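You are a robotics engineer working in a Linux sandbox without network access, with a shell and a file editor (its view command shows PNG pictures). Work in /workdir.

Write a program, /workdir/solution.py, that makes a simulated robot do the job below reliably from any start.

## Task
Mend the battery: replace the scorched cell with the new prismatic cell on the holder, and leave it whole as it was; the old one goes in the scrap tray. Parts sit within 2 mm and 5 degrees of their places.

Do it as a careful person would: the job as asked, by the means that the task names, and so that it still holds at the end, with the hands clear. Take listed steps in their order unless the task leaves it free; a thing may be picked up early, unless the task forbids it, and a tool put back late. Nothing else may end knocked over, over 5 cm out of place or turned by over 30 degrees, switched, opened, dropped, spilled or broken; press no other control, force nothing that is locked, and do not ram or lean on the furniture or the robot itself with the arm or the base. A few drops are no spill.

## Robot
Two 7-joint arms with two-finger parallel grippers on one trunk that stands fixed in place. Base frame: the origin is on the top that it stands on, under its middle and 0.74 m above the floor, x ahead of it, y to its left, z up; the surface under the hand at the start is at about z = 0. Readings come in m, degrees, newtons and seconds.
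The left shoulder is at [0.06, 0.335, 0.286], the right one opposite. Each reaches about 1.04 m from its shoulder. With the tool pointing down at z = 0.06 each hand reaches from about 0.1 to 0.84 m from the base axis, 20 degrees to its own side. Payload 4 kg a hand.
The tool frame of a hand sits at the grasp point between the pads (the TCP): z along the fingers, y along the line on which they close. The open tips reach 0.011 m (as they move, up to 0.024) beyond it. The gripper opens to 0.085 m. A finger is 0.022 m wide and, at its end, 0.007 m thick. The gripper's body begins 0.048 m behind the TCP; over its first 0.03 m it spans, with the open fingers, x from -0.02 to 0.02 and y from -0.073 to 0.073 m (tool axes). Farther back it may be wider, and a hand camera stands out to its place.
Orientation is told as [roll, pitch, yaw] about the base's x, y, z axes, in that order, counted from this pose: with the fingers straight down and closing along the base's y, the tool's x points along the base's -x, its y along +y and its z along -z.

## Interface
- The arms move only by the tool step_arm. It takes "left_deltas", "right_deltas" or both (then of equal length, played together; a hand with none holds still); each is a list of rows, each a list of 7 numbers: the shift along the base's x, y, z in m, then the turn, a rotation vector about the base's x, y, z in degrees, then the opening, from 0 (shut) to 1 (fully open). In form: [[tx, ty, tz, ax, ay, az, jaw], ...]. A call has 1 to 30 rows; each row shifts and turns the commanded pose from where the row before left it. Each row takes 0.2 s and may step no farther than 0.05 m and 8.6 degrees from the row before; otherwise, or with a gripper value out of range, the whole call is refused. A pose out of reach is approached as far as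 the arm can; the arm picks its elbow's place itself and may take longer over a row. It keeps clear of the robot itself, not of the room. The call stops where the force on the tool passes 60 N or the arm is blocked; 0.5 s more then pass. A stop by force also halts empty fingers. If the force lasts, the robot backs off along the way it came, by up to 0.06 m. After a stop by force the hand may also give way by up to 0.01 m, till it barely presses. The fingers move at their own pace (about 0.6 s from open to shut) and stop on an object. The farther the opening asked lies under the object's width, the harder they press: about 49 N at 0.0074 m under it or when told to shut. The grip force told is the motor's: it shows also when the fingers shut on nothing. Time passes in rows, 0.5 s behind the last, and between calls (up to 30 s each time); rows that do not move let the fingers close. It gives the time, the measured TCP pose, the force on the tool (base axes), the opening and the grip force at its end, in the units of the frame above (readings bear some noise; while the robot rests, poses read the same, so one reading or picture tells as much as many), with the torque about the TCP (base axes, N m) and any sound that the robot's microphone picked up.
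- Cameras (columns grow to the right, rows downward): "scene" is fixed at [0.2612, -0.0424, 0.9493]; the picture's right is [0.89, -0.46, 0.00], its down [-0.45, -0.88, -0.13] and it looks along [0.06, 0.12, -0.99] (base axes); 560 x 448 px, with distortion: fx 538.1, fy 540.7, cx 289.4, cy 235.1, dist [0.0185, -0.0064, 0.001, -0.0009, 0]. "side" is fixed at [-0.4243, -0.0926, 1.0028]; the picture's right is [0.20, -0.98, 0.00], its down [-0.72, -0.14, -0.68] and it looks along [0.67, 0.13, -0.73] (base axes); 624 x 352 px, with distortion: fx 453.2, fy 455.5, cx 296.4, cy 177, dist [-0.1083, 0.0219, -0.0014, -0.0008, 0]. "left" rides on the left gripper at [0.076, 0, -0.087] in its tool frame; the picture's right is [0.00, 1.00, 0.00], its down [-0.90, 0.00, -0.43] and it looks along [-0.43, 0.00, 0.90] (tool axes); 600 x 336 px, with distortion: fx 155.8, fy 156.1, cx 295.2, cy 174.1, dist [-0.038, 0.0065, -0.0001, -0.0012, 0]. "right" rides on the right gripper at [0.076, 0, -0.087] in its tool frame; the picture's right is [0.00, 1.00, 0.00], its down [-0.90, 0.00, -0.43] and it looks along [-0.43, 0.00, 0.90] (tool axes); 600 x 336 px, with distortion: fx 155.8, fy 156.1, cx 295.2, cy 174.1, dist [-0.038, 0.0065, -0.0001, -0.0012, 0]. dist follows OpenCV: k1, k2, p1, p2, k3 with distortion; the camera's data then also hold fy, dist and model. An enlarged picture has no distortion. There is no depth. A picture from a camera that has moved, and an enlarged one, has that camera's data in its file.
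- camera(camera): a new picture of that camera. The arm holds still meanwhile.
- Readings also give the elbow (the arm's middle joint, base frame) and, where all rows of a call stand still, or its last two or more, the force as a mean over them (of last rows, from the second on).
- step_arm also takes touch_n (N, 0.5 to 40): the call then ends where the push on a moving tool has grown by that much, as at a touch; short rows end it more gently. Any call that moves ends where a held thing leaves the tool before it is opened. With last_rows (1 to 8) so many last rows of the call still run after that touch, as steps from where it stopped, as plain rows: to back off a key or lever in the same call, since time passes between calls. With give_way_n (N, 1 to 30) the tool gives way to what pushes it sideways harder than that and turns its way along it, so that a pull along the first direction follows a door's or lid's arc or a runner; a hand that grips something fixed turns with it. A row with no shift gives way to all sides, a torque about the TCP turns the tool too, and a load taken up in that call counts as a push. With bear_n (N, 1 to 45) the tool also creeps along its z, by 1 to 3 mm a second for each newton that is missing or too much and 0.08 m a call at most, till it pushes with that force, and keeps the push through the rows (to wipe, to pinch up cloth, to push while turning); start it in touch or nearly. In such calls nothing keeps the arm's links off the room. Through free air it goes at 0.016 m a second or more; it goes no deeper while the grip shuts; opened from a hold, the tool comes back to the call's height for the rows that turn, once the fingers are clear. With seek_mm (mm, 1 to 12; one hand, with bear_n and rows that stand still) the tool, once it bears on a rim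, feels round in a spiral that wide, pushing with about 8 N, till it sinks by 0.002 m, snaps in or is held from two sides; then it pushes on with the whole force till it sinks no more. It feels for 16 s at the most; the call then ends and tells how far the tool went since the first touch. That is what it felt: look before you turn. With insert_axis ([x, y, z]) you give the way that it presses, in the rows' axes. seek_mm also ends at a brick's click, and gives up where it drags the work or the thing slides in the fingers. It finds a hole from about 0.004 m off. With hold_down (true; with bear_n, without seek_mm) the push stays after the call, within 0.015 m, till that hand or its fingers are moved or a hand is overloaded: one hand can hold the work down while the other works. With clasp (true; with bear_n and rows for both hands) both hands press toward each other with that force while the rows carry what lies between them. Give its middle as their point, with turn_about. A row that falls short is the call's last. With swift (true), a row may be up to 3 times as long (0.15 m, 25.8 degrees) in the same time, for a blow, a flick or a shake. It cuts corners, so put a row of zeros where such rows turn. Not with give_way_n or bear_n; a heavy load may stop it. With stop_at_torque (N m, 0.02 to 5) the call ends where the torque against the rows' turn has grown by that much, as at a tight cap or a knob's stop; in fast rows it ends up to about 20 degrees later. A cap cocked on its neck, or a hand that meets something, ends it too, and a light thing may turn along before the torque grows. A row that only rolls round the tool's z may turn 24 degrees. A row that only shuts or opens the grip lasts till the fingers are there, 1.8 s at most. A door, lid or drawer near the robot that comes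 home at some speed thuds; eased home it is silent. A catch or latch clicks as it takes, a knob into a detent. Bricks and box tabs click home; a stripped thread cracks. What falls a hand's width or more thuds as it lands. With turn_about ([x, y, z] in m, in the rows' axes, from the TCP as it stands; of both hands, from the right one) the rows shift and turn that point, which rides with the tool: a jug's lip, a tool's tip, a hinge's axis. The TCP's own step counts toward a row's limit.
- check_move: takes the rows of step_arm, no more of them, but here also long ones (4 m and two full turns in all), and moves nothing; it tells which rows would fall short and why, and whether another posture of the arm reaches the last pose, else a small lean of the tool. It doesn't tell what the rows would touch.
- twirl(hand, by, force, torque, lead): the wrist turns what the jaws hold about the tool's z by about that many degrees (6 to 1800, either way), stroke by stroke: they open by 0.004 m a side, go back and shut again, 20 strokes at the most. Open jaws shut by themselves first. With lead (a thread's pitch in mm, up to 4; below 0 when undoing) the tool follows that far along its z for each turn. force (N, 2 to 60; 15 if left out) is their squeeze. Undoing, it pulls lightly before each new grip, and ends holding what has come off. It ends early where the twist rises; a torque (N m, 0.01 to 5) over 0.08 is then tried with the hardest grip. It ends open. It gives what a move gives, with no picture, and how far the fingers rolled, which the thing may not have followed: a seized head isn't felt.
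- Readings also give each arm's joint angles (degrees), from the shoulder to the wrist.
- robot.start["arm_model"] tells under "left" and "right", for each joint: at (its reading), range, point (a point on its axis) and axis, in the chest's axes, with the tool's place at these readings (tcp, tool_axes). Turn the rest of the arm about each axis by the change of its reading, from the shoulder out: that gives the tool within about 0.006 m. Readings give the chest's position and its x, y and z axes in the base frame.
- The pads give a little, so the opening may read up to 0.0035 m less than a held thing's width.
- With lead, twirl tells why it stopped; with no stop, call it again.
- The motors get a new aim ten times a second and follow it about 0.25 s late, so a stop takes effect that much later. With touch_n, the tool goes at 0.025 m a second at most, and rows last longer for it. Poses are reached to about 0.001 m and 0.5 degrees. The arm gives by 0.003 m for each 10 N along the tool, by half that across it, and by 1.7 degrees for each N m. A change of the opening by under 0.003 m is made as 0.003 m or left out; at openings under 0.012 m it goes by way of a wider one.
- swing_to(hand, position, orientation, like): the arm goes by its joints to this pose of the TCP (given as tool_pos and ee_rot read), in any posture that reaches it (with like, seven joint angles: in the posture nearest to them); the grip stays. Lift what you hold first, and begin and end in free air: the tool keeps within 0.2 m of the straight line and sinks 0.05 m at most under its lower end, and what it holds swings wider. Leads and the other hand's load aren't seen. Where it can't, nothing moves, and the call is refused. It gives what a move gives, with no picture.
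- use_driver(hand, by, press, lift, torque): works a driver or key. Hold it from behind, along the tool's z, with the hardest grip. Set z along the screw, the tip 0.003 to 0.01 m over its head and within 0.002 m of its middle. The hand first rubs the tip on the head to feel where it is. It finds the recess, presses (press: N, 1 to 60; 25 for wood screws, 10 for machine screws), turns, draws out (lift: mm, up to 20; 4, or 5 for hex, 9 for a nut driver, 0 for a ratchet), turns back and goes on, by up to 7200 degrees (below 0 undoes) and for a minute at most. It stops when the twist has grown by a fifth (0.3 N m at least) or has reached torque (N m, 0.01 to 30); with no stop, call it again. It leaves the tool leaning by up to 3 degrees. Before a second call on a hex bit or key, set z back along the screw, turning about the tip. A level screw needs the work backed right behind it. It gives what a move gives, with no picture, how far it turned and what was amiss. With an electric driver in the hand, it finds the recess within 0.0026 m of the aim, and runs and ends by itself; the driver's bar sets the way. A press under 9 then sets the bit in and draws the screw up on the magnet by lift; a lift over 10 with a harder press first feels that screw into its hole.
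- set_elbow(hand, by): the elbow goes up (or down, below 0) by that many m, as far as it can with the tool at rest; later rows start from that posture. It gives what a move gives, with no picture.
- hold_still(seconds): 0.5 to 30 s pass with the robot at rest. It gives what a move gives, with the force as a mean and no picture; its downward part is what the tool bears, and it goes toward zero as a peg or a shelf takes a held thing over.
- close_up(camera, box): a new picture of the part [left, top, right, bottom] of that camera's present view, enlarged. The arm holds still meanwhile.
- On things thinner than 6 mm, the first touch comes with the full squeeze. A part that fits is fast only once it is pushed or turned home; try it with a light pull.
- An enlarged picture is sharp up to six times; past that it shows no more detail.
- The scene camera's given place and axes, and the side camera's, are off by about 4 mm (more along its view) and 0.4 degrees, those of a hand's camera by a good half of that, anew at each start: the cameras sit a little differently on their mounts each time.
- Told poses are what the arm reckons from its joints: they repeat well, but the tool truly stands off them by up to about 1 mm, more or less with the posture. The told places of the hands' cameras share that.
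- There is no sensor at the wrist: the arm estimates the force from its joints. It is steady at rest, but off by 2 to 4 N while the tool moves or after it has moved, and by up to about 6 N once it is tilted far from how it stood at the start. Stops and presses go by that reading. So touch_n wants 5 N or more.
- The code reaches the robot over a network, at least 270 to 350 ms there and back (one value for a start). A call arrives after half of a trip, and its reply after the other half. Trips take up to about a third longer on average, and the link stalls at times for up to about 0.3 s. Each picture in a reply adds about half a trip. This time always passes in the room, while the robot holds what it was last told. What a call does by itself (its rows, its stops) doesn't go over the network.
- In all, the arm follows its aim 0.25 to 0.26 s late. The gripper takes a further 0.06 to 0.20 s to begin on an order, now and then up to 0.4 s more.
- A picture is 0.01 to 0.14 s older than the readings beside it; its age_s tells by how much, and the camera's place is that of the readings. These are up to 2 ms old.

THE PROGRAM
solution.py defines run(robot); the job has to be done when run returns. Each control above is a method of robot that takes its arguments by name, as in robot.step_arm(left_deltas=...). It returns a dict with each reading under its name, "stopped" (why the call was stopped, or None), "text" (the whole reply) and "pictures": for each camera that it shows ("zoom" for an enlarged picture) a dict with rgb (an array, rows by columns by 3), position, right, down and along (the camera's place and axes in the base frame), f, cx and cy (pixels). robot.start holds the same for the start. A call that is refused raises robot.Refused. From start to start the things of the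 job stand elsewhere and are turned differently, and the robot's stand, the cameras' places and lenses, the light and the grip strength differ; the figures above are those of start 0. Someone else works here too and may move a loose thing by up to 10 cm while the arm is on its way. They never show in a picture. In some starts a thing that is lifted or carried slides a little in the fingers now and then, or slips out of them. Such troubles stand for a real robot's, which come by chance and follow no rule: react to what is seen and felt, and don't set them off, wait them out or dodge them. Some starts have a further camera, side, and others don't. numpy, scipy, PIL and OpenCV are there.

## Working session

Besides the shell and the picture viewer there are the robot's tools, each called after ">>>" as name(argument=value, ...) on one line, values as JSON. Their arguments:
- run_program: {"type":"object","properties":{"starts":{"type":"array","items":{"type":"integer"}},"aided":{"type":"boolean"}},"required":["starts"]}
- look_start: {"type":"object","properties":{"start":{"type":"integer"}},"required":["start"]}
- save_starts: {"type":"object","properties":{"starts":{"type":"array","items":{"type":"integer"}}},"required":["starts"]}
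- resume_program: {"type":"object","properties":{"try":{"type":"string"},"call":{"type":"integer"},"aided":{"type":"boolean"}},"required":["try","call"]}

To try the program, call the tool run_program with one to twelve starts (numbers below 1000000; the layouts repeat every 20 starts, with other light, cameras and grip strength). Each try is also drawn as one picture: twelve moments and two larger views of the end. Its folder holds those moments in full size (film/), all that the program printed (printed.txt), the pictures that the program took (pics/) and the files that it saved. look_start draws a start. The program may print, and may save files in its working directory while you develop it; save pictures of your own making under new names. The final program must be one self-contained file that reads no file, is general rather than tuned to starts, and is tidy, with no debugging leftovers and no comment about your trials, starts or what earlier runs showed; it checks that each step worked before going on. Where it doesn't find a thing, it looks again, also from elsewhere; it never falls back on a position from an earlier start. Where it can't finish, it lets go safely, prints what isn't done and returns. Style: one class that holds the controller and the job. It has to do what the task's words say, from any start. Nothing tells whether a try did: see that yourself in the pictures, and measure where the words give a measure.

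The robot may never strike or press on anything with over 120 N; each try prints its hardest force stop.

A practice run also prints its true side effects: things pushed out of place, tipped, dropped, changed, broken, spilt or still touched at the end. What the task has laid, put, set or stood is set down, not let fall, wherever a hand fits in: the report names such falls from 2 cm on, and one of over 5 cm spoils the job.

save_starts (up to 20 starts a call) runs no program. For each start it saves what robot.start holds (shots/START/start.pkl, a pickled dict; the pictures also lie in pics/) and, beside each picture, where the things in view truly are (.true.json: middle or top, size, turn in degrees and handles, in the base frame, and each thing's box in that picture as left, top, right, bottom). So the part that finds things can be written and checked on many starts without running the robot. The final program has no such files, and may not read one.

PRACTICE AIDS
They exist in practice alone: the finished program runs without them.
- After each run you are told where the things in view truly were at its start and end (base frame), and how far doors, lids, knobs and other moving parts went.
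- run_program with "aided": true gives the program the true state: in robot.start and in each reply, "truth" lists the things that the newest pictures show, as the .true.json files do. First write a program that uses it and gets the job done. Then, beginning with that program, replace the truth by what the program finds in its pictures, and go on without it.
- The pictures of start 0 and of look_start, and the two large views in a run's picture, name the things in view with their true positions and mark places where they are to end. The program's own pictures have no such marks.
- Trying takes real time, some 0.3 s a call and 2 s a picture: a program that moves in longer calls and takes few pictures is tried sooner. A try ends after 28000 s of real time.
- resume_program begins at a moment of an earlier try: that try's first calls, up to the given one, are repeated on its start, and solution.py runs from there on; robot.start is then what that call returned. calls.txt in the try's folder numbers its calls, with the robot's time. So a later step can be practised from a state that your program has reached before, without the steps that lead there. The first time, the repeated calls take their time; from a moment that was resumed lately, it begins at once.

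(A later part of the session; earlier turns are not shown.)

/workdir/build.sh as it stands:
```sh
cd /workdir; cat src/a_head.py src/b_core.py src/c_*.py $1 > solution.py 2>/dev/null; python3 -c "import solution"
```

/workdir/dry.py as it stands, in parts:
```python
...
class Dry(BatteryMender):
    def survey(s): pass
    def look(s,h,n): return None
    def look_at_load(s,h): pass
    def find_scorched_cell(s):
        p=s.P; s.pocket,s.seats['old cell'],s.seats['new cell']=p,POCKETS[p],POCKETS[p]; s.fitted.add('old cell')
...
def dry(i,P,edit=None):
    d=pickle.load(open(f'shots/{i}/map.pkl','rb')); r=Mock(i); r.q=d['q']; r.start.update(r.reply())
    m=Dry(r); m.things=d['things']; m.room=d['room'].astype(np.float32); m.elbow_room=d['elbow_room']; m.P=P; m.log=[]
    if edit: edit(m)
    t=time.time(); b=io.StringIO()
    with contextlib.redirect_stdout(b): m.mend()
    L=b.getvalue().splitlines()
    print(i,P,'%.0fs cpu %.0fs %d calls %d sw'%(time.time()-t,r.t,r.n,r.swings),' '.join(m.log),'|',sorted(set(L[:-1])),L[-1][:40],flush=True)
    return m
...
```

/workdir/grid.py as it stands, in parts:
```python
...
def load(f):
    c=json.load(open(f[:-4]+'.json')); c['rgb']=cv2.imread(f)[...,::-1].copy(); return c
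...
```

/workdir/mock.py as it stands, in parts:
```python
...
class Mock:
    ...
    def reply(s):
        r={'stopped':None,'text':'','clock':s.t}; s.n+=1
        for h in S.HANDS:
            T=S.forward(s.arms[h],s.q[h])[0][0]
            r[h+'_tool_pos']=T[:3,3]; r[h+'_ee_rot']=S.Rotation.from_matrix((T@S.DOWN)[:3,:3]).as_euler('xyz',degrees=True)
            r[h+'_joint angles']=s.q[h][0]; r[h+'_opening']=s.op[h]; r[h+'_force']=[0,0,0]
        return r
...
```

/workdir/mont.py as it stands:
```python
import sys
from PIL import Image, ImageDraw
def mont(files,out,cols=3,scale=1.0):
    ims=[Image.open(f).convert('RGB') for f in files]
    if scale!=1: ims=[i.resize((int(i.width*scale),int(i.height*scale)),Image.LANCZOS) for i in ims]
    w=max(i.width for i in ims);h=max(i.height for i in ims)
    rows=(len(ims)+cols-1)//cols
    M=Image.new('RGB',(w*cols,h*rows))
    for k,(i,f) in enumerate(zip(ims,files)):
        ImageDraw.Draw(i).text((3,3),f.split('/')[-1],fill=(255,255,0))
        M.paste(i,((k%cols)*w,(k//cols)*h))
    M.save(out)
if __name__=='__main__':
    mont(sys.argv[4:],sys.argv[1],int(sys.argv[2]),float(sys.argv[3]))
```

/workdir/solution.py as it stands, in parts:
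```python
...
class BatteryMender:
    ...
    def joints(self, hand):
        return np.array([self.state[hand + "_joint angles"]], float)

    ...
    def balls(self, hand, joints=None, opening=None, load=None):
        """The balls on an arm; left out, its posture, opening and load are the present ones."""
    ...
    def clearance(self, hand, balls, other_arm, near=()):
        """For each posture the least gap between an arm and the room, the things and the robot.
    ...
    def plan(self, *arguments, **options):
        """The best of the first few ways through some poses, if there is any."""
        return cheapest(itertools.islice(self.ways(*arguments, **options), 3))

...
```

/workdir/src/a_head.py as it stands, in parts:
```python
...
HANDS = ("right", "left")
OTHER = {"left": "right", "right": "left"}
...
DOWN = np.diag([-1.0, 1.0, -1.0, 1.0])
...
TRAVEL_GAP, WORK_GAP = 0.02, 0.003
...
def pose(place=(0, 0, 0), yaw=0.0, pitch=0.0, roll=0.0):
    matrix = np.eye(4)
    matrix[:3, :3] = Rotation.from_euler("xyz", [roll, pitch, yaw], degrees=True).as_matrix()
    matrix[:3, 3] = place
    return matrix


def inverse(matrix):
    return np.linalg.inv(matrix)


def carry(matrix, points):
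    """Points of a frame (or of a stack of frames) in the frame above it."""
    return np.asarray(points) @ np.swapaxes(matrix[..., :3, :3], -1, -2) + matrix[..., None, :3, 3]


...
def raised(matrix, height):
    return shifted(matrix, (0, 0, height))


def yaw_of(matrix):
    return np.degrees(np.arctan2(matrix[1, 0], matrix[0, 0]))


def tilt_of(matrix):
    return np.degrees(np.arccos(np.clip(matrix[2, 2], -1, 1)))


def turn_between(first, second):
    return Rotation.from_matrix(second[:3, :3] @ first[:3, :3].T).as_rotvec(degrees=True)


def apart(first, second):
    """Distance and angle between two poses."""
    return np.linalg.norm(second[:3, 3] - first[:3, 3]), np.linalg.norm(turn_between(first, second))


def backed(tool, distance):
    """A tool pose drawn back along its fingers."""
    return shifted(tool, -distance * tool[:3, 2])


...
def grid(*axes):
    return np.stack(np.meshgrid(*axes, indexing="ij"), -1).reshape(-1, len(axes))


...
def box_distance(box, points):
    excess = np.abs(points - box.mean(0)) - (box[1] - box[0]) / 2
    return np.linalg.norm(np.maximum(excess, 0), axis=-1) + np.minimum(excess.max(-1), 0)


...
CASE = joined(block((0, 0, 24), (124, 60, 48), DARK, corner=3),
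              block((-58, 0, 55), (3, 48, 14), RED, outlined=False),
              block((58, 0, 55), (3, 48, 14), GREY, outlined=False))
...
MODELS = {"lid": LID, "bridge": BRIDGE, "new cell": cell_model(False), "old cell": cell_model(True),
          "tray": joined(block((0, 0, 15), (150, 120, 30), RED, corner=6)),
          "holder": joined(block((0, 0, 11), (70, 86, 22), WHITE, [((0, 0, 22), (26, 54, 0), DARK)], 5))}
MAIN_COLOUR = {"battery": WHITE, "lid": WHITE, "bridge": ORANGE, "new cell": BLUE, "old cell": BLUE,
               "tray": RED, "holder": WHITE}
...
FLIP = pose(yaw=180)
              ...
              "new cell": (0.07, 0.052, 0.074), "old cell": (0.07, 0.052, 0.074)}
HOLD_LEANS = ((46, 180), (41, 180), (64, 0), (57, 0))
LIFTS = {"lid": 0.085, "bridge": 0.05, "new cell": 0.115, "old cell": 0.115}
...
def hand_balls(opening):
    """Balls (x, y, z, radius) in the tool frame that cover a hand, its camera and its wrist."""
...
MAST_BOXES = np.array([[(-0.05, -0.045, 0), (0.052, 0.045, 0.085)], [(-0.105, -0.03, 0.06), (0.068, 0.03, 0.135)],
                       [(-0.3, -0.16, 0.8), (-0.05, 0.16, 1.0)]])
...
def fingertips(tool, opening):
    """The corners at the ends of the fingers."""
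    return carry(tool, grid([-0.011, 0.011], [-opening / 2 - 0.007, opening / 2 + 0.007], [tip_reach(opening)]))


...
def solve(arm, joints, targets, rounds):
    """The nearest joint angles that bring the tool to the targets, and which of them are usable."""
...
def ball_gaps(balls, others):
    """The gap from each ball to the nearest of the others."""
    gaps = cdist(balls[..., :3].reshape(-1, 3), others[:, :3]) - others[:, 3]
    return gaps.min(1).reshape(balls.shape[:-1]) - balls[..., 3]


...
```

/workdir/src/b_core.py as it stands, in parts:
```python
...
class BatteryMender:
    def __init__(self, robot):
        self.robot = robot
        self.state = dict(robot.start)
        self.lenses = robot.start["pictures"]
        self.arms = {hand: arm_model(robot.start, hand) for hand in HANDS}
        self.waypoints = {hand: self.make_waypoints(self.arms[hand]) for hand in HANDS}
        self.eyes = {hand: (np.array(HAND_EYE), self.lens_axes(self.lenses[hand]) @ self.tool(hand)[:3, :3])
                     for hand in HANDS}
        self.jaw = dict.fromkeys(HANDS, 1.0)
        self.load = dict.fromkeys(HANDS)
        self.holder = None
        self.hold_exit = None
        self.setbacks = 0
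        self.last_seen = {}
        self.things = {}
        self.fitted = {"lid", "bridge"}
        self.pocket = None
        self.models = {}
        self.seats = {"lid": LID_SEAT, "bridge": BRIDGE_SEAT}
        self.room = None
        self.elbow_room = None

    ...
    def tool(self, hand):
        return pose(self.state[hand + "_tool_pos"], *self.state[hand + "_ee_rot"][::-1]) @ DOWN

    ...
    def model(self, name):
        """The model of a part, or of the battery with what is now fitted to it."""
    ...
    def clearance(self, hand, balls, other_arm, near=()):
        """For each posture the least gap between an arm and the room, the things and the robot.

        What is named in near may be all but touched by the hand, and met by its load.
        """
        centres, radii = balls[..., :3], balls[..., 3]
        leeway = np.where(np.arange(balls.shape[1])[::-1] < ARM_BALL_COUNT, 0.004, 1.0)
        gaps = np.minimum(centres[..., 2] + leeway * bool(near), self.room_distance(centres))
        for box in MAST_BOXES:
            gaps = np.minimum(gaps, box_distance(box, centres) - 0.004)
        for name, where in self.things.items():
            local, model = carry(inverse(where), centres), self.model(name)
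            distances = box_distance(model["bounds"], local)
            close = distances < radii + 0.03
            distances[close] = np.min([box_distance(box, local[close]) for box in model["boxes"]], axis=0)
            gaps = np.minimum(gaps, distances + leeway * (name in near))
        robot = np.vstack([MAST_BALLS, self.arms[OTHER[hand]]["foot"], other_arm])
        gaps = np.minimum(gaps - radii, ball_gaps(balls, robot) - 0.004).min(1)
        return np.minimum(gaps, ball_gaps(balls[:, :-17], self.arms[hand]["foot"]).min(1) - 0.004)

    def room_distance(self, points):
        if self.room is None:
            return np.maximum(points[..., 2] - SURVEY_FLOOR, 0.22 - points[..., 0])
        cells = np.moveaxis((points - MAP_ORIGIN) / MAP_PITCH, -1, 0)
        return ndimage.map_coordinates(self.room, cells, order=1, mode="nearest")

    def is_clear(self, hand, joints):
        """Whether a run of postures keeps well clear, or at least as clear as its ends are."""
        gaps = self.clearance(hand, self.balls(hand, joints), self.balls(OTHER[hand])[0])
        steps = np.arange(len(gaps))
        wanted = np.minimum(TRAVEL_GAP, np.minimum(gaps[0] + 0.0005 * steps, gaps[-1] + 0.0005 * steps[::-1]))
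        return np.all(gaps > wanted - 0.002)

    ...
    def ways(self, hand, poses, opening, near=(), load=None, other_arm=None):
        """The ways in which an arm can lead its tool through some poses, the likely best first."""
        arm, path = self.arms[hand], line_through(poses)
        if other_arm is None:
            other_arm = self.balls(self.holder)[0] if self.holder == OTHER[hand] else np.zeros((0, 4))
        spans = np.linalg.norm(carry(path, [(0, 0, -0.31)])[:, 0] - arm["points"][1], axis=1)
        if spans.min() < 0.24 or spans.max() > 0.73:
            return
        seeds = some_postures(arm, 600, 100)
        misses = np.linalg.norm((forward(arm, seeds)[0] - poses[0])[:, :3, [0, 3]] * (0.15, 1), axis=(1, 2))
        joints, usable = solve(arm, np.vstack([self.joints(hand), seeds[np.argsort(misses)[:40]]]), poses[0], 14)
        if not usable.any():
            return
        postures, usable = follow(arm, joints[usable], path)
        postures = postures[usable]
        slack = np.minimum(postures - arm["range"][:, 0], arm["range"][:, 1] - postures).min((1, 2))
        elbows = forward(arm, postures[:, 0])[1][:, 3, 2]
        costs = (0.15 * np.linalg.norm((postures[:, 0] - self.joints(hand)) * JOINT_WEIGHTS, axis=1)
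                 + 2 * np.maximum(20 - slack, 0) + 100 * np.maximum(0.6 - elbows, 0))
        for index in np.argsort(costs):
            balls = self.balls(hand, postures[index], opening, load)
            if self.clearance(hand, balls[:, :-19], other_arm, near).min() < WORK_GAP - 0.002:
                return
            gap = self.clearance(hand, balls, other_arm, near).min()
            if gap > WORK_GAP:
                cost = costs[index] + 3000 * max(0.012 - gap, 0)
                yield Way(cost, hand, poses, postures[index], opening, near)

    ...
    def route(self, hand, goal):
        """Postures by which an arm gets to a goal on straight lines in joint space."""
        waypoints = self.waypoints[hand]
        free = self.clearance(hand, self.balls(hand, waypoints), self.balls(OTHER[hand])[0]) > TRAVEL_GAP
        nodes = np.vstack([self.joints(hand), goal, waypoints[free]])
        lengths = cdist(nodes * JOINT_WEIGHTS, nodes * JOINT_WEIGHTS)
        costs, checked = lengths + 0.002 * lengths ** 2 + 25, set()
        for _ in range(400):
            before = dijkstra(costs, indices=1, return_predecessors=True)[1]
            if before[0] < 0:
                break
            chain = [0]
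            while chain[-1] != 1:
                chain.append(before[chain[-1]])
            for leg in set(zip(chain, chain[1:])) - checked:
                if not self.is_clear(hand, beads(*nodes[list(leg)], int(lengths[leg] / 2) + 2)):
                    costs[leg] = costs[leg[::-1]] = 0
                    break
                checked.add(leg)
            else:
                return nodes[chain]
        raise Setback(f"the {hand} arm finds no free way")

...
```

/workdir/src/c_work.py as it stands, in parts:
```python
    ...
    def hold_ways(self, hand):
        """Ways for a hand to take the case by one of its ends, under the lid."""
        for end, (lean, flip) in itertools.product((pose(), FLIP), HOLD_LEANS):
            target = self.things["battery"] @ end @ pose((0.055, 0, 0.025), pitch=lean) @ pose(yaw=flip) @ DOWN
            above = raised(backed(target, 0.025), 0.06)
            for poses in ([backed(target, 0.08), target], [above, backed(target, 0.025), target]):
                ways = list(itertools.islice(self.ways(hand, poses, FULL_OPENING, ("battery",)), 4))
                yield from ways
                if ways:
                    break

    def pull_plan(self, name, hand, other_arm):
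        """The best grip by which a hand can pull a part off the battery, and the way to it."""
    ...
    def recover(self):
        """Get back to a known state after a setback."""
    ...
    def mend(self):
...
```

```bash
cd /workdir && sed -n 312,328p src/a_head.py; cat > t.py <<'E'
from dry import *
import solution as S
class D2(Dry):
    def parking_way(s,*a):
        raise KeyboardInterrupt((s,a))
import dry as DR
DR.Dry=D2
try: DR.dry(2,2)
except KeyboardInterrupt as e: s,a=e.args[0]
hand,name,held,opening,origin,ways_up=a
print(hand,name,held.round(3),opening,s.holder)
sw=s.set_way
def spy(hand,name,held,opening,places,near):
    places=list(places); print(len(places))
    for p in places[:8]:
        target=p@inverse(held); print(p[:3,3],fingertips(target,opening)[:,2].min(),target[2,2])
        poses=[raised(target,.07),target,backed(target,.08)]
        j,u=solve(s.arms[hand],s.joints(hand),target,30)
        b=s.balls(hand,j,opening,(name,held)); print(u,s.clearance(hand,b,np.zeros((0,4)),near), b[0,:3])
    raise SystemExit
s.set_way=spy
Dry.parking_way(s,*a)
E
OMP_NUM_THREADS=1 python3 t.py
```

```text
        tools, points, axes = forward(arm, joints)
        turns = Rotation.from_matrix(targets[..., :3, :3] @ np.swapaxes(tools[:, :3, :3], 1, 2)).as_rotvec()
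        error = np.hstack([targets[..., :3, 3] - tools[:, :3, 3], 0.3 * turns])
        rates = np.concatenate([np.cross(axes, tools[:, None, :3, 3] - points), 0.3 * axes], 2)
        stiffness = np.swapaxes(rates, 1, 2) @ rates + 1e-4 * np.eye(6)
        step = (rates @ np.linalg.solve(stiffness, error[..., None]))[..., 0]
        joints = joints + np.degrees(step / np.maximum(1, 2 * np.abs(step).max(1, keepdims=True)))
    slack = np.minimum(joints - arm["range"][:, 0], arm["range"][:, 1] - joints)
    usable = (np.linalg.norm(error, axis=1) < 0.002) & (slack.min(1) > 4)
    return joints, usable & (joints[:, 3] > 22) & (np.abs(joints[:, 5]) > 12)


def follow(arm, joints, path):
    """The postures that each row of joint angles runs through along a path, and which get through."""
    postures, usable = [], True
    for target in path:
        last = joints
right lid [[ 1.    -0.     0.    -0.   ]
 [-0.    -1.     0.     0.   ]
 [ 0.    -0.    -1.     0.088]
 [ 0.     0.     0.     1.   ]] 0.036 left
60
[0.19 0.11 0.  ] 0.06526870053207981 -1.0000000000000004
[False] [0.0692687] [[0.168      0.164      0.008      0.012     ]
 [0.168      0.164      0.02833333 0.012     ]
 [0.168      0.164      0.04866667 0.012     ]]
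[0.19 0.11 0.  ] 0.06526870053207981 -1.0000000000000002
[ True] [0.0692687] [[0.13223463 0.11794744 0.008      0.012     ]
 [0.13223463 0.11794744 0.02833333 0.012     ]
 [0.13223463 0.11794744 0.04866667 0.012     ]]
[0.19 0.11 0.  ] 0.06526870053207981 -1.0000000000000002
[False] [0.05863998] [[0.22576537 0.15605256 0.008      0.012     ]
 [0.22576537 0.15605256 0.02833333 0.012     ]
 [0.22576537 0.15605256 0.04866667 0.012     ]]
[0.19 0.11 0.  ] 0.06526870053207981 -1.0000000000000002
[ True] [0.0692687] [[0.15423463 0.06394744 0.008      0.012     ]
 [0.15423463 0.06394744 0.02833333 0.012     ]
 [0.15423463 0.06394744 0.04866667 0.012     ]]
[0.19 0.11 0.  ] 0.06526870053207981 -1.0000000000000002
[False] [0.0692687] [[0.24776537 0.10205256 0.008      0.012     ]
 [0.24776537 0.10205256 0.02833333 0.012     ]
 [0.24776537 0.10205256 0.04866667 0.012     ]]
[0.19 0.11 0.  ] 0.06526870053207981 -1.0000000000000002
[False] [0.0692687] [[0.212      0.056      0.008      0.012     ]
 [0.212      0.056      0.02833333 0.012     ]
 [0.212      0.056      0.04866667 0.012     ]]
[0.21 0.05 0.  ] 0.06526870053207981 -1.0000000000000004
[False] [0.04920134] [[0.188      0.104      0.008      0.012     ]
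 [0.188      0.104      0.02833333 0.012     ]
 [0.188      0.104      0.04866667 0.012     ]]
[0.21 0.05 0.  ] 0.06526870053207981 -1.0000000000000002
[ True] [0.04023463] [[0.15223463 0.05794744 0.008      0.012     ]
 [0.15223463 0.05794744 0.02833333 0.012     ]
 [0.15223463 0.05794744 0.04866667 0.012     ]]
```

```bash
cd /workdir && cat > t.py <<'E'
from dry import *
import solution as S
class D2(Dry):
    def parking_way(s,*a):
        raise KeyboardInterrupt((s,a))
import dry as DR
DR.Dry=D2
try: DR.dry(2,2)
except KeyboardInterrupt as e: s,a=e.args[0]
hand,name,held,opening,origin,ways_up=a
print({k:v[:3,3].round(2) for k,v in s.things.items()})
sw=s.set_way
def spy(hand,name,held,opening,places,near):
    places=list(places); print(len(places))
    for p in places[::7]:
        target=p@inverse(held); print(p[:3,3],fingertips(target,opening)[:,2].min(),target[2,2], s.plan(hand,[raised(target,.07),target,backed(target,.08)],opening,near,(name,held)) is not None, s.plan(hand,[raised(target,.07),target,backed(target,.08)],opening,near) is not None)
    print(sw(hand,name,held,opening,iter(places),near))
    raise SystemExit
s.set_way=spy
Dry.parking_way(s,*a)
E
OMP_NUM_THREADS=1 python3 t.py
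```

```text
{'battery': array([0.35, 0.  , 0.  ]), 'tray': array([0.51, 0.16, 0.  ]), 'holder': array([ 0.15, -0.17,  0.  ]), 'new cell': array([ 0.25, -0.09,  0.  ])}
60
[0.19 0.11 0.  ] 0.06526870053207981 -1.0000000000000004 False True
[0.21 0.05 0.  ] 0.06526870053207981 -1.0000000000000002 False True
[0.45 0.34 0.  ] 0.06526870053207981 -1.0000000000000002 False False
[0.35 0.38 0.  ] 0.06526870053207981 -1.0000000000000002 False False
[0.67 0.08 0.  ] 0.06526870053207981 -1.0000000000000002 False False
[0.41 0.39 0.  ] 0.06526870053207981 -1.0000000000000002 False False
[0.51 0.36 0.  ] 0.06526870053207981 -1.0000000000000004 False False
[0.39 0.33 0.  ] 0.06526870053207981 -1.0000000000000002 False False
[0.33 0.44 0.  ] 0.06526870053207981 -1.0000000000000002 False False
None
```

```bash
cd /workdir && python3 - <<'E'
import re
p='src/b_core.py'; s=open(p).read()
s=s.replace('''        """For each posture the least gap between an arm and the room, the things and the robot.
''','''        """For each posture and ball of an arm its gap to the room, the things and the robot.
''')
s=s.replace('''        gaps = np.minimum(gaps - radii, ball_gaps(balls, robot) - 0.004).min(1)
        return np.minimum(gaps, ball_gaps(balls[:, :-17], self.arms[hand]["foot"]).min(1) - 0.004)
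''','''        gaps = np.minimum(gaps - radii, ball_gaps(balls, robot) - 0.004)
        gaps[:, :-17] = np.minimum(gaps[:, :-17], ball_gaps(balls[:, :-17], self.arms[hand]["foot"]) - 0.004)
        return gaps
''')
s=s.replace("self.balls(OTHER[hand])[0])\n        steps","self.balls(OTHER[hand])[0]).min(1)\n        steps")
s=s.replace('''            balls = self.balls(hand, postures[index], opening, load)
            if self.clearance(hand, balls[:, :-19], other_arm, near).min() < WORK_GAP - 0.002:
                return
            gap = self.clearance(hand, balls, other_arm, near).min()
            if gap > WORK_GAP:
                cost = costs[index] + 3000 * max(0.012 - gap, 0)
''','''            gaps = self.clearance(hand, self.balls(hand, postures[index], opening, load), other_arm, near)
            if gaps[:, :-19].min() < WORK_GAP:
                return
            if gaps.min() > WORK_GAP:
                cost = costs[index] + 3000 * max(0.012 - gaps.min(), 0)
''')
s=s.replace("self.balls(OTHER[hand])[0]) > TRAVEL_GAP","self.balls(OTHER[hand])[0]).min(1) > TRAVEL_GAP")
open(p,'w').write(s)
E
sh build.sh; cat > t.py <<'E'
from dry import *
import sys
for i in map(int,sys.argv[1:]):
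    d=pickle.load(open(f'shots/{i}/map.pkl','rb')); r=Mock(i); r.q=d['q']; r.start.update(r.reply())
    s=Dry(r); s.things=d['things']; s.room=d['room'].astype(np.float32); s.elbow_room=d['elbow_room']
    B=s.things['battery']
    print(i,{k:(*v[:2,3].round(2),round(yaw_of(v))) for k,v in s.things.items()})
    allthings=dict(s.things)
    for e,end in enumerate((pose(),FLIP)):
      for lean,flip in HOLD_LEANS:
        T=B@end@pose((0.055,0,0.025),pitch=lean)@pose(yaw=flip)@DOWN
        hb=hand_balls(.085); c=carry(T,hb[:,:3]); rr=hb[:,3]
        o={'tab':(c[:,2]-rr).min(),'room':(s.room_distance(c)-rr).min(),'mast':min((box_distance(b,c)-rr).min() for b in MAST_BOXES)}
        for n,w in s.things.items(): o[n[:4]]=min((box_distance(b,carry(inverse(w),c))-rr).min() for b in s.model(n)['boxes'])
        for h in HANDS: o['foot'+h[0]]=ball_gaps(np.c_[c,rr],s.arms[h]['foot']).min()
        print('  ',e,lean,{k:round(v*1000) for k,v in o.items() if v<.01},[len(list(s.ways(h,[backed(T,.025),T],.085,('battery',)))) for h in HANDS])
    print('  holds',[(w.hand,round(w.cost)) for h in HANDS for w in s.hold_ways(h)])
    print('  pull',[bool(s.pull_plan('lid',h,None)) for h in HANDS])
E
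OMP_NUM_THREADS=1 python3 t.py 0 5 8 9 13 15 18 2 | sed 's/np.float64//g'
```

```text
0 {'battery': ((0.36), (-0.01), 78), 'tray': ((0.46), (0.15), 150), 'holder': ((0.22), (-0.1), 48), 'new cell': ((0.25), (0.03), 104)}
   0 46 {'tray': -15} [0, 0]
   0 41 {'batt': 10, 'tray': -4} [0, 0]
   0 64 {'tab': 8, 'tray': -22} [0, 0]
   0 57 {'tray': -9} [0, 0]
   1 46 {'room': -37} [0, 0]
   1 41 {'room': -36, 'batt': 10} [0, 0]
   1 64 {'tab': 8, 'room': -28} [0, 0]
   1 57 {'room': -35} [0, 0]
  holds []
  pull [True, True]
5 {'battery': ((0.11), (-0.07), -68), 'tray': ((0.19), (0.11), -160), 'holder': ((0.18), (-0.22), -88), 'new cell': ((0.2), (-0.04), 6)}
   0 46 {'hold': -7} [0, 0]
   0 41 {'batt': 10, 'hold': 4} [0, 37]
   0 64 {'tab': 8, 'hold': -14} [0, 0]
   0 57 {'hold': -1} [0, 0]
   1 46 {'mast': -40, 'tray': 9} [0, 0]
   1 41 {'mast': -41, 'batt': 10} [0, 0]
   1 64 {'tab': 8, 'mast': -49, 'tray': 2} [0, 0]
   1 57 {'mast': -47, 'tray': 4} [0, 0]
  holds [('left', 82), ('left', 82), ('left', 82), ('left', 82)]
  pull [True, True]
8 {'battery': ((0.33), (-0.2), -102), 'tray': ((0.3), (0.12), -90), 'holder': ((0.28), (-0.37), -90), 'new cell': ((0.14), (-0.17), -44)}
   0 46 {'hold': -7} [0, 0]
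   0 41 {'batt': 10, 'hold': 4} [0, 0]
   0 64 {'tab': 8, 'hold': -14} [0, 0]
   0 57 {'hold': -1} [0, 0]
   1 46 {'room': -4} [0, 0]
   1 41 {'room': -3, 'batt': 10} [0, 0]
   1 64 {'tab': 8, 'room': -10} [0, 0]
   1 57 {'room': -8} [0, 0]
  holds []
  pull [True, True]
9 {'battery': ((0.23), (-0.06), 82), 'tray': ((0.3), (0.12), -90), 'holder': ((0.28), (-0.37), -90), 'new cell': ((0.23), (-0.21), -34)}
   0 46 {'tray': -15} [0, 0]
   0 41 {'batt': 10, 'tray': -4} [0, 0]
   0 64 {'tab': 8, 'tray': -22} [0, 0]
   0 57 {'tray': -9} [0, 0]
   1 46 {'new ': -15} [0, 0]
   1 41 {'batt': 10, 'new ': -8} [0, 0]
   1 64 {'tab': 8, 'new ': -33} [0, 0]
   1 57 {'new ': -30} [0, 0]
  holds []
  pull [True, True]
13 {'battery': ((0.26), (-0.14), 54), 'tray': ((0.34), (0.07), -126), 'holder': ((0.15), (-0.11), -134), 'new cell': ((0.0), (-0.14), 136)}
   0 46 {'tray': -15} [0, 0]
   0 41 {'batt': 10, 'tray': -4} [0, 0]
   0 64 {'tab': 8, 'tray': -22} [0, 0]
   0 57 {'tray': -9} [0, 0]
   1 46 {'hold': 8, 'footr': -59} [0, 0]
   1 41 {'batt': 10, 'hold': 8, 'footr': -55} [0, 0]
   1 64 {'tab': 8, 'hold': 6, 'footr': -43} [0, 0]
   1 57 {'hold': 7, 'footr': -42} [0, 0]
  holds []
  pull [True, True]
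15 {'battery': ((0.24), (-0.14), 104), 'tray': ((0.25), (0.17), -92), 'holder': ((0.23), (-0.32), -90), 'new cell': ((0.14), (-0.09), -104)}
   0 46 {'new ': -6} [0, 0]
   0 41 {'batt': 10, 'new ': -8} [0, 0]
   0 64 {'tab': 8, 'new ': -3} [0, 0]
   0 57 {'new ': -2} [0, 0]
   1 46 {'hold': -2} [0, 0]
   1 41 {'batt': 10, 'hold': 7} [0, 0]
   1 64 {'tab': 8, 'hold': -9} [0, 0]
   1 57 {'hold': 1} [0, 0]
  holds []
  pull [True, True]
18 {'battery': ((0.25), (-0.19), -14), 'tray': ((0.25), (0.12), -92), 'holder': ((0.23), (-0.37), -90), 'new cell': ((0.06), (-0.17), 102)}
   0 46 {'room': -55} [0, 0]
   0 41 {'room': -55, 'batt': 10} [0, 0]
   0 64 {'tab': 8, 'room': -47} [0, 0]
   0 57 {'room': -47} [0, 0]
   1 46 {'new ': -15} [0, 0]
   1 41 {'batt': 10, 'new ': -6} [0, 0]
   1 64 {'tab': 8, 'new ': -25} [0, 0]
   1 57 {'new ': -18} [0, 0]
  holds []
  pull [True, True]
2 {'battery': ((0.35), (0.0), -90), 'tray': ((0.51), (0.16), -134), 'holder': ((0.15), (-0.17), 50), 'new cell': ((0.25), (-0.09), -174)}
   0 46 {'room': -29} [0, 0]
   0 41 {'room': -14, 'batt': 10} [0, 0]
   0 64 {'tab': 8, 'room': -51} [0, 0]
   0 57 {'room': -45} [0, 0]
   1 46 {} [29, 17]
   1 41 {'batt': 10} [35, 19]
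   1 64 {'tab': 8} [0, 11]
   1 57 {} [0, 12]
  holds [('right', 69), ('right', 69), ('right', 69), ('right', 69), ('right', 71), ('right', 71), ('right', 71), ('right', 71), ('left', 38), ('left', 38), ('left', 38), ('left', 38), ('left', 36), ('left', 36), ('left', 37), ('left', 37), ('left', 47), ('left', 47), ('left', 47), ('left', 47), ('left', 47), ('left', 47), ('left', 52), ('left', 53)]
  pull [True, True]
```

```bash
cd /workdir && cat > t.py <<'E'
from dry import *
import sys
B=np.eye(4)
lid=np.array([(-.062,-.03,.048),(.062,.03,.11)]); swept=np.array([(-.062,-.03,.048),(.062,.03,.2)])
for x0,z0 in((.055,.025),(.058,.025),(.058,.028)):
  for lean,flip in [(l,180) for l in (46,41,37,34,31,28)]+[(l,0) for l in (70,64,57,52,47)]:
    T=pose((x0,0,z0),pitch=lean)@pose(yaw=flip)@DOWN
    hb=hand_balls(.085); c=carry(T,hb[:,:3]); rr=hb[:,3]
    far=c[:,0]>.085
    hb2=hand_balls(.06); c2=carry(T,hb2[:,:3]); k=hb2[:,2]<-.04
    pad=carry(T,grid(np.linspace(-.011,.011,12),[0],np.linspace(-.0205,.017,20))); on=pad[:,0]<.062
    print(x0,z0,lean,flip,'low %.0f'%(1000*(c[:,2]-rr)[far].min()),'lid %.0f swept %.0f'%tuple(1000*(box_distance(b,c2)-hb2[:,3])[k].min() for b in(lid,swept)),'pad top %.0f bottom %.0f share %.2f'%(1000*pad[on,2].max(),1000*pad[:,2].min(),on.mean()))
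d=pickle.load(open('shots/0/start.pkl','rb')); print(d['arm_model']['left']['range'])
E
OMP_NUM_THREADS=1 python3 t.py; python3 mont.py v/a.png 3 0.9 shots/5/pics/000_scene.png shots/8/pics/000_scene.png shots/15/pics/000_scene.png shots/18/pics/000_scene.png shots/0/pics/000_scene.png shots/13/pics/000_scene.png
```

```text
0.055 0.025 46 180 low 15 lid 14 swept 13 pad top 46 bottom 5 share 0.71
0.055 0.025 41 180 low 26 lid 10 swept 4 pad top 48 bottom 5 share 0.72
0.055 0.025 37 180 low 35 lid 6 swept -4 pad top 48 bottom 5 share 0.74
0.055 0.025 34 180 low 41 lid 4 swept -9 pad top 48 bottom 5 share 0.75
0.055 0.025 31 180 low 48 lid 3 swept -15 pad top 48 bottom 5 share 0.75
0.055 0.025 28 180 low 54 lid 0 swept -20 pad top 48 bottom 5 share 0.77
0.055 0.025 70 0 low -3 lid 27 swept 27 pad top 39 bottom 9 share 0.65
0.055 0.025 64 0 low 8 lid 24 swept 24 pad top 40 bottom 8 share 0.65
0.055 0.025 57 0 low 21 lid 21 swept 12 pad top 42 bottom 7 share 0.67
0.055 0.025 52 0 low 30 lid 18 swept 1 pad top 44 bottom 6 share 0.68
0.055 0.025 47 0 low 39 lid 15 swept -10 pad top 46 bottom 5 share 0.70
0.058 0.025 46 180 low 15 lid 17 swept 16 pad top 43 bottom 5 share 0.59
0.058 0.025 41 180 low 26 lid 12 swept 7 pad top 46 bottom 5 share 0.61
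0.058 0.025 37 180 low 35 lid 8 swept -1 pad top 48 bottom 5 share 0.62
0.058 0.025 34 180 low 41 lid 5 swept -6 pad top 48 bottom 5 share 0.62
0.058 0.025 31 180 low 48 lid 4 swept -12 pad top 48 bottom 5 share 0.64
0.058 0.025 28 180 low 54 lid 3 swept -17 pad top 48 bottom 5 share 0.65
0.058 0.025 70 0 low -3 lid 30 swept 30 pad top 38 bottom 9 share 0.56
0.058 0.025 64 0 low 8 lid 27 swept 27 pad top 39 bottom 8 share 0.57
0.058 0.025 57 0 low 21 lid 24 swept 15 pad top 40 bottom 7 share 0.58
0.058 0.025 52 0 low 30 lid 21 swept 4 pad top 41 bottom 6 share 0.58
0.058 0.025 47 0 low 35 lid 18 swept -7 pad top 43 bottom 5 share 0.59
0.058 0.028 46 180 low 18 lid 17 swept 16 pad top 46 bottom 8 share 0.59
0.058 0.028 41 180 low 29 lid 14 swept 7 pad top 49 bottom 8 share 0.61
0.058 0.028 37 180 low 38 lid 10 swept -1 pad top 51 bottom 8 share 0.62
0.058 0.028 34 180 low 44 lid 8 swept -6 pad top 51 bottom 8 share 0.62
0.058 0.028 31 180 low 51 lid 6 swept -12 pad top 51 bottom 8 share 0.64
0.058 0.028 28 180 low 57 lid 3 swept -17 pad top 51 bottom 8 share 0.65
0.058 0.028 70 0 low -0 lid 30 swept 30 pad top 41 bottom 12 share 0.56
0.058 0.028 64 0 low 11 lid 27 swept 27 pad top 42 bottom 11 share 0.57
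0.058 0.028 57 0 low 24 lid 24 swept 15 pad top 43 bottom 10 share 0.58
0.058 0.028 52 0 low 33 lid 21 swept 4 pad top 44 bottom 9 share 0.58
0.058 0.028 47 0 low 38 lid 18 swept -7 pad top 46 bottom 8 share 0.59
[[-175.0, 175.0], [-126.0, 126.0], [-175.0, 175.0], [2.0, 145.0], [-175.0, 175.0], [-117.0, 117.0], [-175.0, 175.0]]
```

View /workdir/v/a.png

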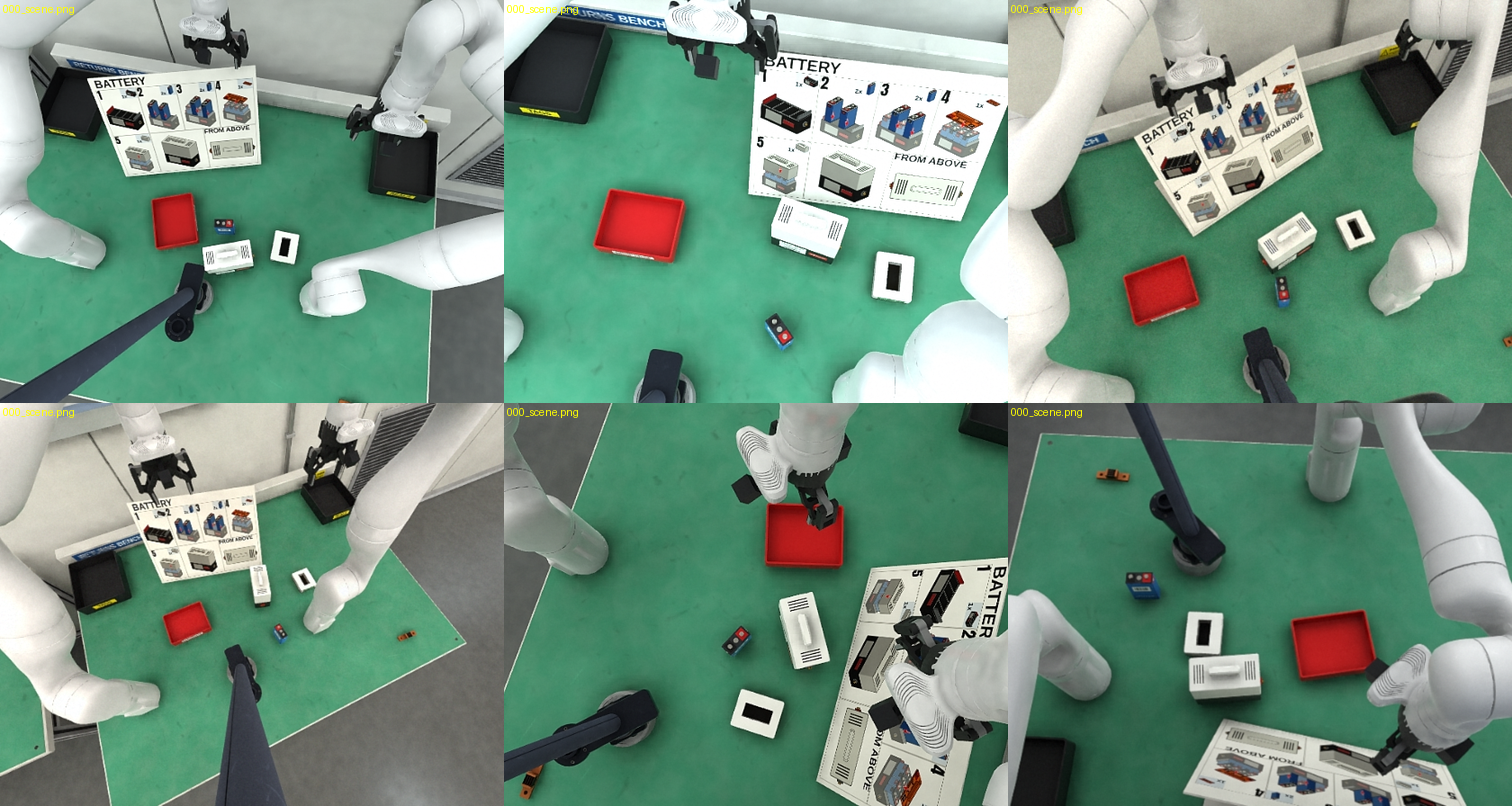

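```bash
cd /workdir && python3 - <<'E'
p='src/a_head.py'; s=open(p).read()
s=s.replace('HOLD_LEANS = ((46, 180), (41, 180), (64, 0), (57, 0))','HOLD_LEANS = ((46, 180), (38, 180), (62, 0), (53, 0))')
s=s.replace('''MAIN_COLOUR = {''','''MODELS["tray"]["solids"] = np.array([[(-75, y, 0), (75, y + 4, 30)] for y in (-60, 56)]
                                    + [[(x, -60, 0), (x + 4, 60, 30)] for x in (-75, 71)]) / 1000
MAIN_COLOUR = {''')
open(p,'w').write(s)
p='src/b_core.py'; s=open(p).read()
s=s.replace('''            distances[close] = np.min([box_distance(box, local[close]) for box in model["boxes"]], axis=0)
''','''            solids = model.get("solids", model["boxes"])
            distances[close] = np.min([box_distance(box, local[close]) for box in solids], axis=0)
''')
open(p,'w').write(s)
p='src/c_work.py'; s=open(p).read()
s=s.replace('pose((0.055, 0, 0.025), pitch=lean)','pose((0.0575, 0, 0.027), pitch=lean)')
open(p,'w').write(s)
p='dry.py'; s=open(p).read()
s=s.replace("    def survey(s): pass\n","    def survey(s): pass\n    def recover(s):\n        super().recover(); s.setbacks+=3\n")
open(p,'w').write(s)
E
sh build.sh; export OMP_NUM_THREADS=1; (timeout 550 python3 dry.py 0 1 2 3 4 5 6 7 8 9 > o1.txt 2>&1 &  timeout 550 python3 dry.py 10 11 12 13 14 15 16 17 18 19 > o2.txt 2>&1; wait); cat o1.txt o2.txt
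```

```text
0 0 1s cpu 68s 35 calls 0 sw case:l38 lid:r0 set(0.25,0.20) bridge:r0 | ['Setback: no place to put the bridge down'] Not done: take off the bridge; find the 
1 1 3s cpu 214s 106 calls 6 sw case:r38 lid:l0 set(0.28,0.00) bridge:l0 set(0.32,0.21) old cell:l0 set(0.45,0.07) new cell:r0 fit bridge:r0 fit lid:r0 fit | [] The battery is mended.
2 2 3s cpu 219s 104 calls 5 sw case:l38 lid:r0 set(0.18,0.12) bridge:r0 set(0.47,-0.03) old cell:r0 set(0.51,0.16) new cell:r0 fit bridge:r0 fit lid:r0 fit | [] The battery is mended.
3 3 7s cpu 71s 38 calls 9 sw case:r53 lid:l0 set(0.37,-0.21) set(0.37,-0.21) set(0.37,-0.21) set(0.39,0.32) | ['Setback: the left arm finds no free way'] Not done: take off the lid; take off the
4 0 7s cpu 115s 61 calls 18 sw case:l38 lid:r0 set(0.17,0.13) bridge:r0 set(0.34,-0.40) | ['Setback: no hand can get at the case to hold it'] Not done: put the scorched cell in the t
5 1 3s cpu 0s 2 calls 0 sw  | ['Setback: no hand can get at the case to hold it'] Not done: take off the lid; take off the
6 2 4s cpu 259s 128 calls 17 sw case:l38 lid:r0 set(0.32,0.21) bridge:r0 set(0.31,-0.25) case:l46 old cell:r0 set(0.20,0.09) new cell:r0 fit bridge:l0 fit lid:r0 fit | [] The battery is mended.
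7 3 3s cpu 234s 112 calls 11 sw case:l38 lid:r0 set(0.35,-0.28) bridge:r0 set(0.60,-0.11) old cell:r0 set(0.38,0.09) new cell:l0 fit bridge:r0 fit lid:r0 fit | [] The battery is mended.
8 0 2s cpu 105s 53 calls 11 sw case:r53 lid:l0 set(0.47,0.05) bridge:l0 set(0.25,-0.04) | ['Setback: no hand can get at the case to hold it'] Not done: put the scorched cell in the t
9 1 4s cpu 0s 2 calls 0 sw  | ['Setback: no hand can get at the case to hold it'] Not done: take off the lid; take off the
10 2 6s cpu 248s 117 calls 13 sw case:l38 lid:r0 set(0.41,-0.28) bridge:r0 set(0.59,-0.17) old cell:r0 set(0.34,0.09) new cell:l0 fit bridge:r0 fit lid:r0 fit | [] The battery is mended.
11 3 4s cpu 259s 125 calls 24 sw case:l38 lid:r0 set(0.34,-0.41) bridge:r0 set(0.34,-0.01) old cell:r0 set(0.20,0.09) new cell:r0 fit bridge:r0 fit lid:r0 fit | [] The battery is mended.
12 0 5s cpu 107s 52 calls 9 sw case:r46 lid:l0 set(0.27,0.23) bridge:l0 set(0.40,0.39) | ['Setback: no hand can get at the case to hold it'] Not done: put the scorched cell in the t
13 1 7s cpu 69s 34 calls 5 sw case:l38 lid:r0 set(0.54,0.13) set(0.54,0.13) set(0.54,0.13) set(0.54,0.13) | ['Setback: the right arm finds no free way'] Not done: take off the lid; take off the
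14 2 23s cpu 145s 72 calls 15 sw case:r38 lid:l0 set(0.29,-0.12) bridge:l0 set(0.34,0.24) old cell:l0 set(0.51,0.16) | ['Setback: no hand can get at the new cell'] Not done: put in the new cell; put the b
15 3 2s cpu 223s 113 calls 14 sw case:r53 lid:l0 set(0.42,0.20) bridge:l0 set(0.27,0.01) old cell:l0 set(0.25,0.17) new cell:l0 fit bridge:l0 fit lid:l0 fit | [] The battery is mended.
16 0 9s cpu 88s 46 calls 10 sw case:l38 lid:r0 set(0.35,-0.35) bridge:r0 set(0.22,-0.09) set(0.22,-0.09) set(0.22,-0.09) set(0.22,-0.09) set(0.22,-0.09) set(0.22,-0.09) | ['Setback: the left arm finds no free way'] Not done: take off the bridge; find the 
17 1 6s cpu 245s 125 calls 27 sw case:l46 lid:r0 set(0.29,-0.51) bridge:r0 set(0.54,-0.37) old cell:r0 set(0.30,0.12) new cell:r0 fit bridge:r0 fit lid:r0 fit | [] The battery is mended.
18 2 1s cpu 0s 2 calls 0 sw  | ['Setback: no hand can get at the case to hold it'] Not done: take off the lid; take off the
19 3 4s cpu 259s 135 calls 24 sw case:l46 lid:r0 set(0.52,0.16) bridge:r0 set(0.33,-0.21) case:l38 old cell:r0 set(0.39,-0.00) new cell:r0 fit bridge:l0 fit lid:l0 fit | [] The battery is mended.
```

```bash
cd /workdir && cat > src/x_log.py <<'E'


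# ---- dev logging
import pickle, traceback
np.set_printoptions(precision=1, suppress=True, linewidth=200)
_fit = fit_edges
SH = []
def fit_edges(*a, **k):
    r = _fit(*a, **k); SH.append(round(float(r[1]), 2)); return r

class Logged(BatteryMender):
    n = 0
    def say(s, *a): print("[%d %.0fs]" % (s.n, s.state["clock"]), *a, flush=True)
    def call(s, control, **k):
        s.n += 1
        r = super().call(control, **k)
        hd = [l for l in s.state["text"].splitlines() if l.startswith("heard")]
        if r or hd: s.say("   ", control, "stopped:" if r else "", (r or "")[:110], hd)
        return r
    def err(s, name, T):
        out = []
        for t in s.state.get("truth") or []:
            if "centre" not in t: continue
            b = (CASE if name == "battery" else MODELS[name])["bounds"].copy()
            c = carry(T, b).mean(0); d = (c - t["centre"]) * 1000
            if np.linalg.norm(d[:2]) < 12 and abs(d[2]) < 25:
                out.append("%s d%s yaw%.1f tilt%.1f/%.1f" % (t["name"], d, (yaw_of(T) - t["yaw"] + 90) % 180 - 90, tilt_of(T), t.get("tilt", 0)))
        return out
    def look(s, h, name):
        SH.clear(); before = s.things[name]
        try: return super().look(h, name)
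        finally:
            if name in s.things: s.say("look", h, name, SH, "moved %.1f" % (1000 * apart(before, s.things[name])[0]), s.err(name, s.things[name]))
    def look_at_load(s, h):
        SH.clear(); name, before = s.load[h]
        try: super().look_at_load(h)
        finally:
            d = before @ inverse(s.load[h][1])
            s.say("load", h, name, SH, "slid", 1000 * (s.load[h][1] - before)[:3, 3], turn_between(before, s.load[h][1]), s.err(name, s.tool(h) @ s.load[h][1]))
    def close_on(s, h, name, w):
        try: super().close_on(h, name, w)
        finally: s.say("close", h, name, "%.1f" % (1000 * s.opening(h)), "lean %.0f" % tilt_of(s.tool(h) @ DOWN), np.array(s.state[h + "_force"]), s.state[h + "_finger_force"])
    def rows(s, h, rows, **k):
        try: return super().rows(h, rows, **k)
        finally:
            if len(rows) < 9 and np.abs(np.array(rows)[:, :2]).max() == 0 and s.load[h]:
                s.say("    z", h, "%.1f" % (1000 * s.tool(h)[2, 3]), np.array(s.state[h + "_force"]), np.array(s.state[OTHER[h] + "_force"]))
    def lower(s, h, t, f):
        r = super().lower(h, t, f); s.say("lower", h, "%.1f" % (1000 * r), 1000 * (s.tool(h) - t)[:2, 3], np.array(s.state[h + "_force"])); return r
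    def attempt(s, step, *a):
        s.say("==", step.__name__, *a, {k: "%.3f %.3f %.0f" % (*v[:2, 3], yaw_of(v)) for k, v in s.things.items()} if step.__name__ == "take_off" and a == ("lid",) else "", s.pocket if step.__name__ == "scrap_old_cell" else "")
        return super().attempt(step, *a)
    def find_again(s, name, *a):
        try: super().find_again(name, *a)
        finally: s.say("find_again", name, name in s.things and (s.things[name][:3, 3] * 1000, tilt_of(s.things[name]), s.err(name, s.things[name])))

def run(robot):
    m = Logged(robot)
    try: m.mend()
    except Exception: traceback.print_exc(); print(traceback.format_exc())
E
sh build.sh src/x_log.py
```

```text
(no output)
```

>>> run_program(starts=[1], aided=true)

```text
start 1: the program ran to its end; ended at 393 s after 209 calls; force stops 0; side effects: none; picture: runs/016_start1/film.png
truly, at the start (base frame, m): battery case middle [0.471, -0.115, 0.031], turned -95.0 degrees; prismatic cell middle [0.32, -0.177, 0.044], turned 48.0 degrees; battery case lid middle [0.471, -0.115, 0.087], turned -95.0 degrees; scrap tray top [0.45, 0.07, 0.004], turned -90.0 degrees; scrap tray middle [0.45, 0.07, 0.015], turned -90.0 degrees; leaflet middle [0.673, -0.205, 0.133], turned -98.0 degrees; holder middle [0.43, -0.42, 0.011], turned -90.0 degrees
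truly, at the end (base frame, m): battery case middle [0.471, -0.118, 0.031], turned -96.0 degrees; prismatic cell middle [0.47, -0.132, 0.048], turned -95.0 degrees; battery case lid middle [0.471, -0.118, 0.087], turned -96.0 degrees; scorched cell middle [0.452, 0.07, 0.048], turned 90.0 degrees; scrap tray top [0.45, 0.07, 0.004], turned -90.0 degrees; holder middle [0.43, -0.42, 0.011], turned -90.0 degrees; leaflet middle [0.673, -0.205, 0.133], turned -98.0 degrees
bridge [0.94] moved 1.8 ['contact bridge d[-0.8 -0.  -0.9] yaw-0.2 tilt0.0/0.0']
[163 314s] close right bridge 11.9 lean 0 [-0.6 -0.3 -0.2] 44.1
[164 316s]     z right 80.8 [ 0.6 -0.3 -2.3] [-1.6 -0.1 -0.7]
[166 319s] look right battery [0.59] moved 0.5 ['battery case d[-1.  -0.2 -1.7] yaw-0.2 tilt0.0/0.0']
[168 322s] load right bridge [0.93, 0.82, 0.84, 0.93] slid [ 0.5 -0.1 -0.5] [ 0. -0. -0.] ['contact bridge d[-0.9  0.9 -0.6] yaw-0.2 tilt0.0/0.0']
[170 328s]     step_arm stopped: stopped in row 14 (right hand): the force on the tool changed by as much as was asked; the commanded pose now  []
[170 328s] lower right 1.8 [-0.1 -0.2] [ 0.4 -0.4  0.9]
[171 329s]     z right 116.1 [-0.1 -0.9  4.6] [-1.5 -0.2 -0.7]
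[172 330s]     z right 116.1 [-0.3 -0.3  8.1] [-1.5 -0.2 -0.7]
[173 332s]     z right 116.0 [-1.2 -0.8 12.3] [-1.6 -0.1 -0.8]
[174 333s]     z right 116.0 [-2.2 -1.6 16.1] [-1.7 -0.2 -0.7]
[175 334s]     z right 115.9 [-3.3 -2.2 20.1] [-1.7 -0.1 -0.8]
[176 336s]     step_arm   ['heard: snap']
[176 336s]     z right 115.2 [-4.4 -3.3 22.5] [-1.5 -0.1 -0.7]
[177 337s]     z right 115.3 [1.8 0.9 2.2] [-1.6 -0.1 -0.7]
[180 341s] look right battery [0.73] moved 1.3 ['battery case d[-0.9 -0.4 -0.5] yaw0.4 tilt0.0/0.0']
[180 341s] == fit lid  
[184 348s] look right lid [0.7] moved 1.2 ['battery case lid d[-1.  -0.4 -1.7] yaw0.1 tilt0.0/0.0']
[190 358s] close right lid 14.0 lean 0 [-0.2  0.8 -1.2] 43.9
[191 360s]     z right 171.8 [ 0.1  0.9 -1.8] [-1.5  0.  -0.7]
[193 363s] look right battery [0.65] moved 1.1 ['battery case d[-1.2 -1.  -1.3] yaw0.8 tilt0.0/0.0']
[195 366s] load right lid [0.74, 0.74, 0.41, 0.73] slid [-1.  -0.2 -0.3] [-0.  -0.7  0.1] ['battery case lid d[-0.8 -0.5 -0.7] yaw0.1 tilt0.6/0.0']
[199 377s]     step_arm stopped: stopped in row 26 (right hand): the force on the tool changed by as much as was asked; the commanded pose now  []
[199 377s] lower right 1.6 [0.7 0.2] [-0.2  1.1  2.4]
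[200 378s]     z right 135.9 [0.4 2.  5.3] [-1.5  0.  -0.7]
[201 379s]     z right 135.7 [0.  1.7 8.8] [-1.6  0.  -0.7]
[202 380s]     z right 135.6 [-1.   1.1 13. ] [-1.6 -0.1 -0.6]
[203 382s]     z right 135.5 [-1.6  0.8 15. ] [-1.5  0.  -0.7]
[204 383s]     step_arm   ['heard: snap']
[204 383s]     z right 134.7 [-2.1  1.5 16.8] [-1.6  0.  -0.7]
[205 385s]     z right 134.7 [1.6 3.1 3.2] [-1.6 -0.1 -0.6]
[208 388s] look right battery [0.8] moved 1.0 ['battery case d[-0.9  0.2 -0.4] yaw0.5 tilt0.0/0.0']
[208 388s] == clear_hands  
The battery is mended.
```

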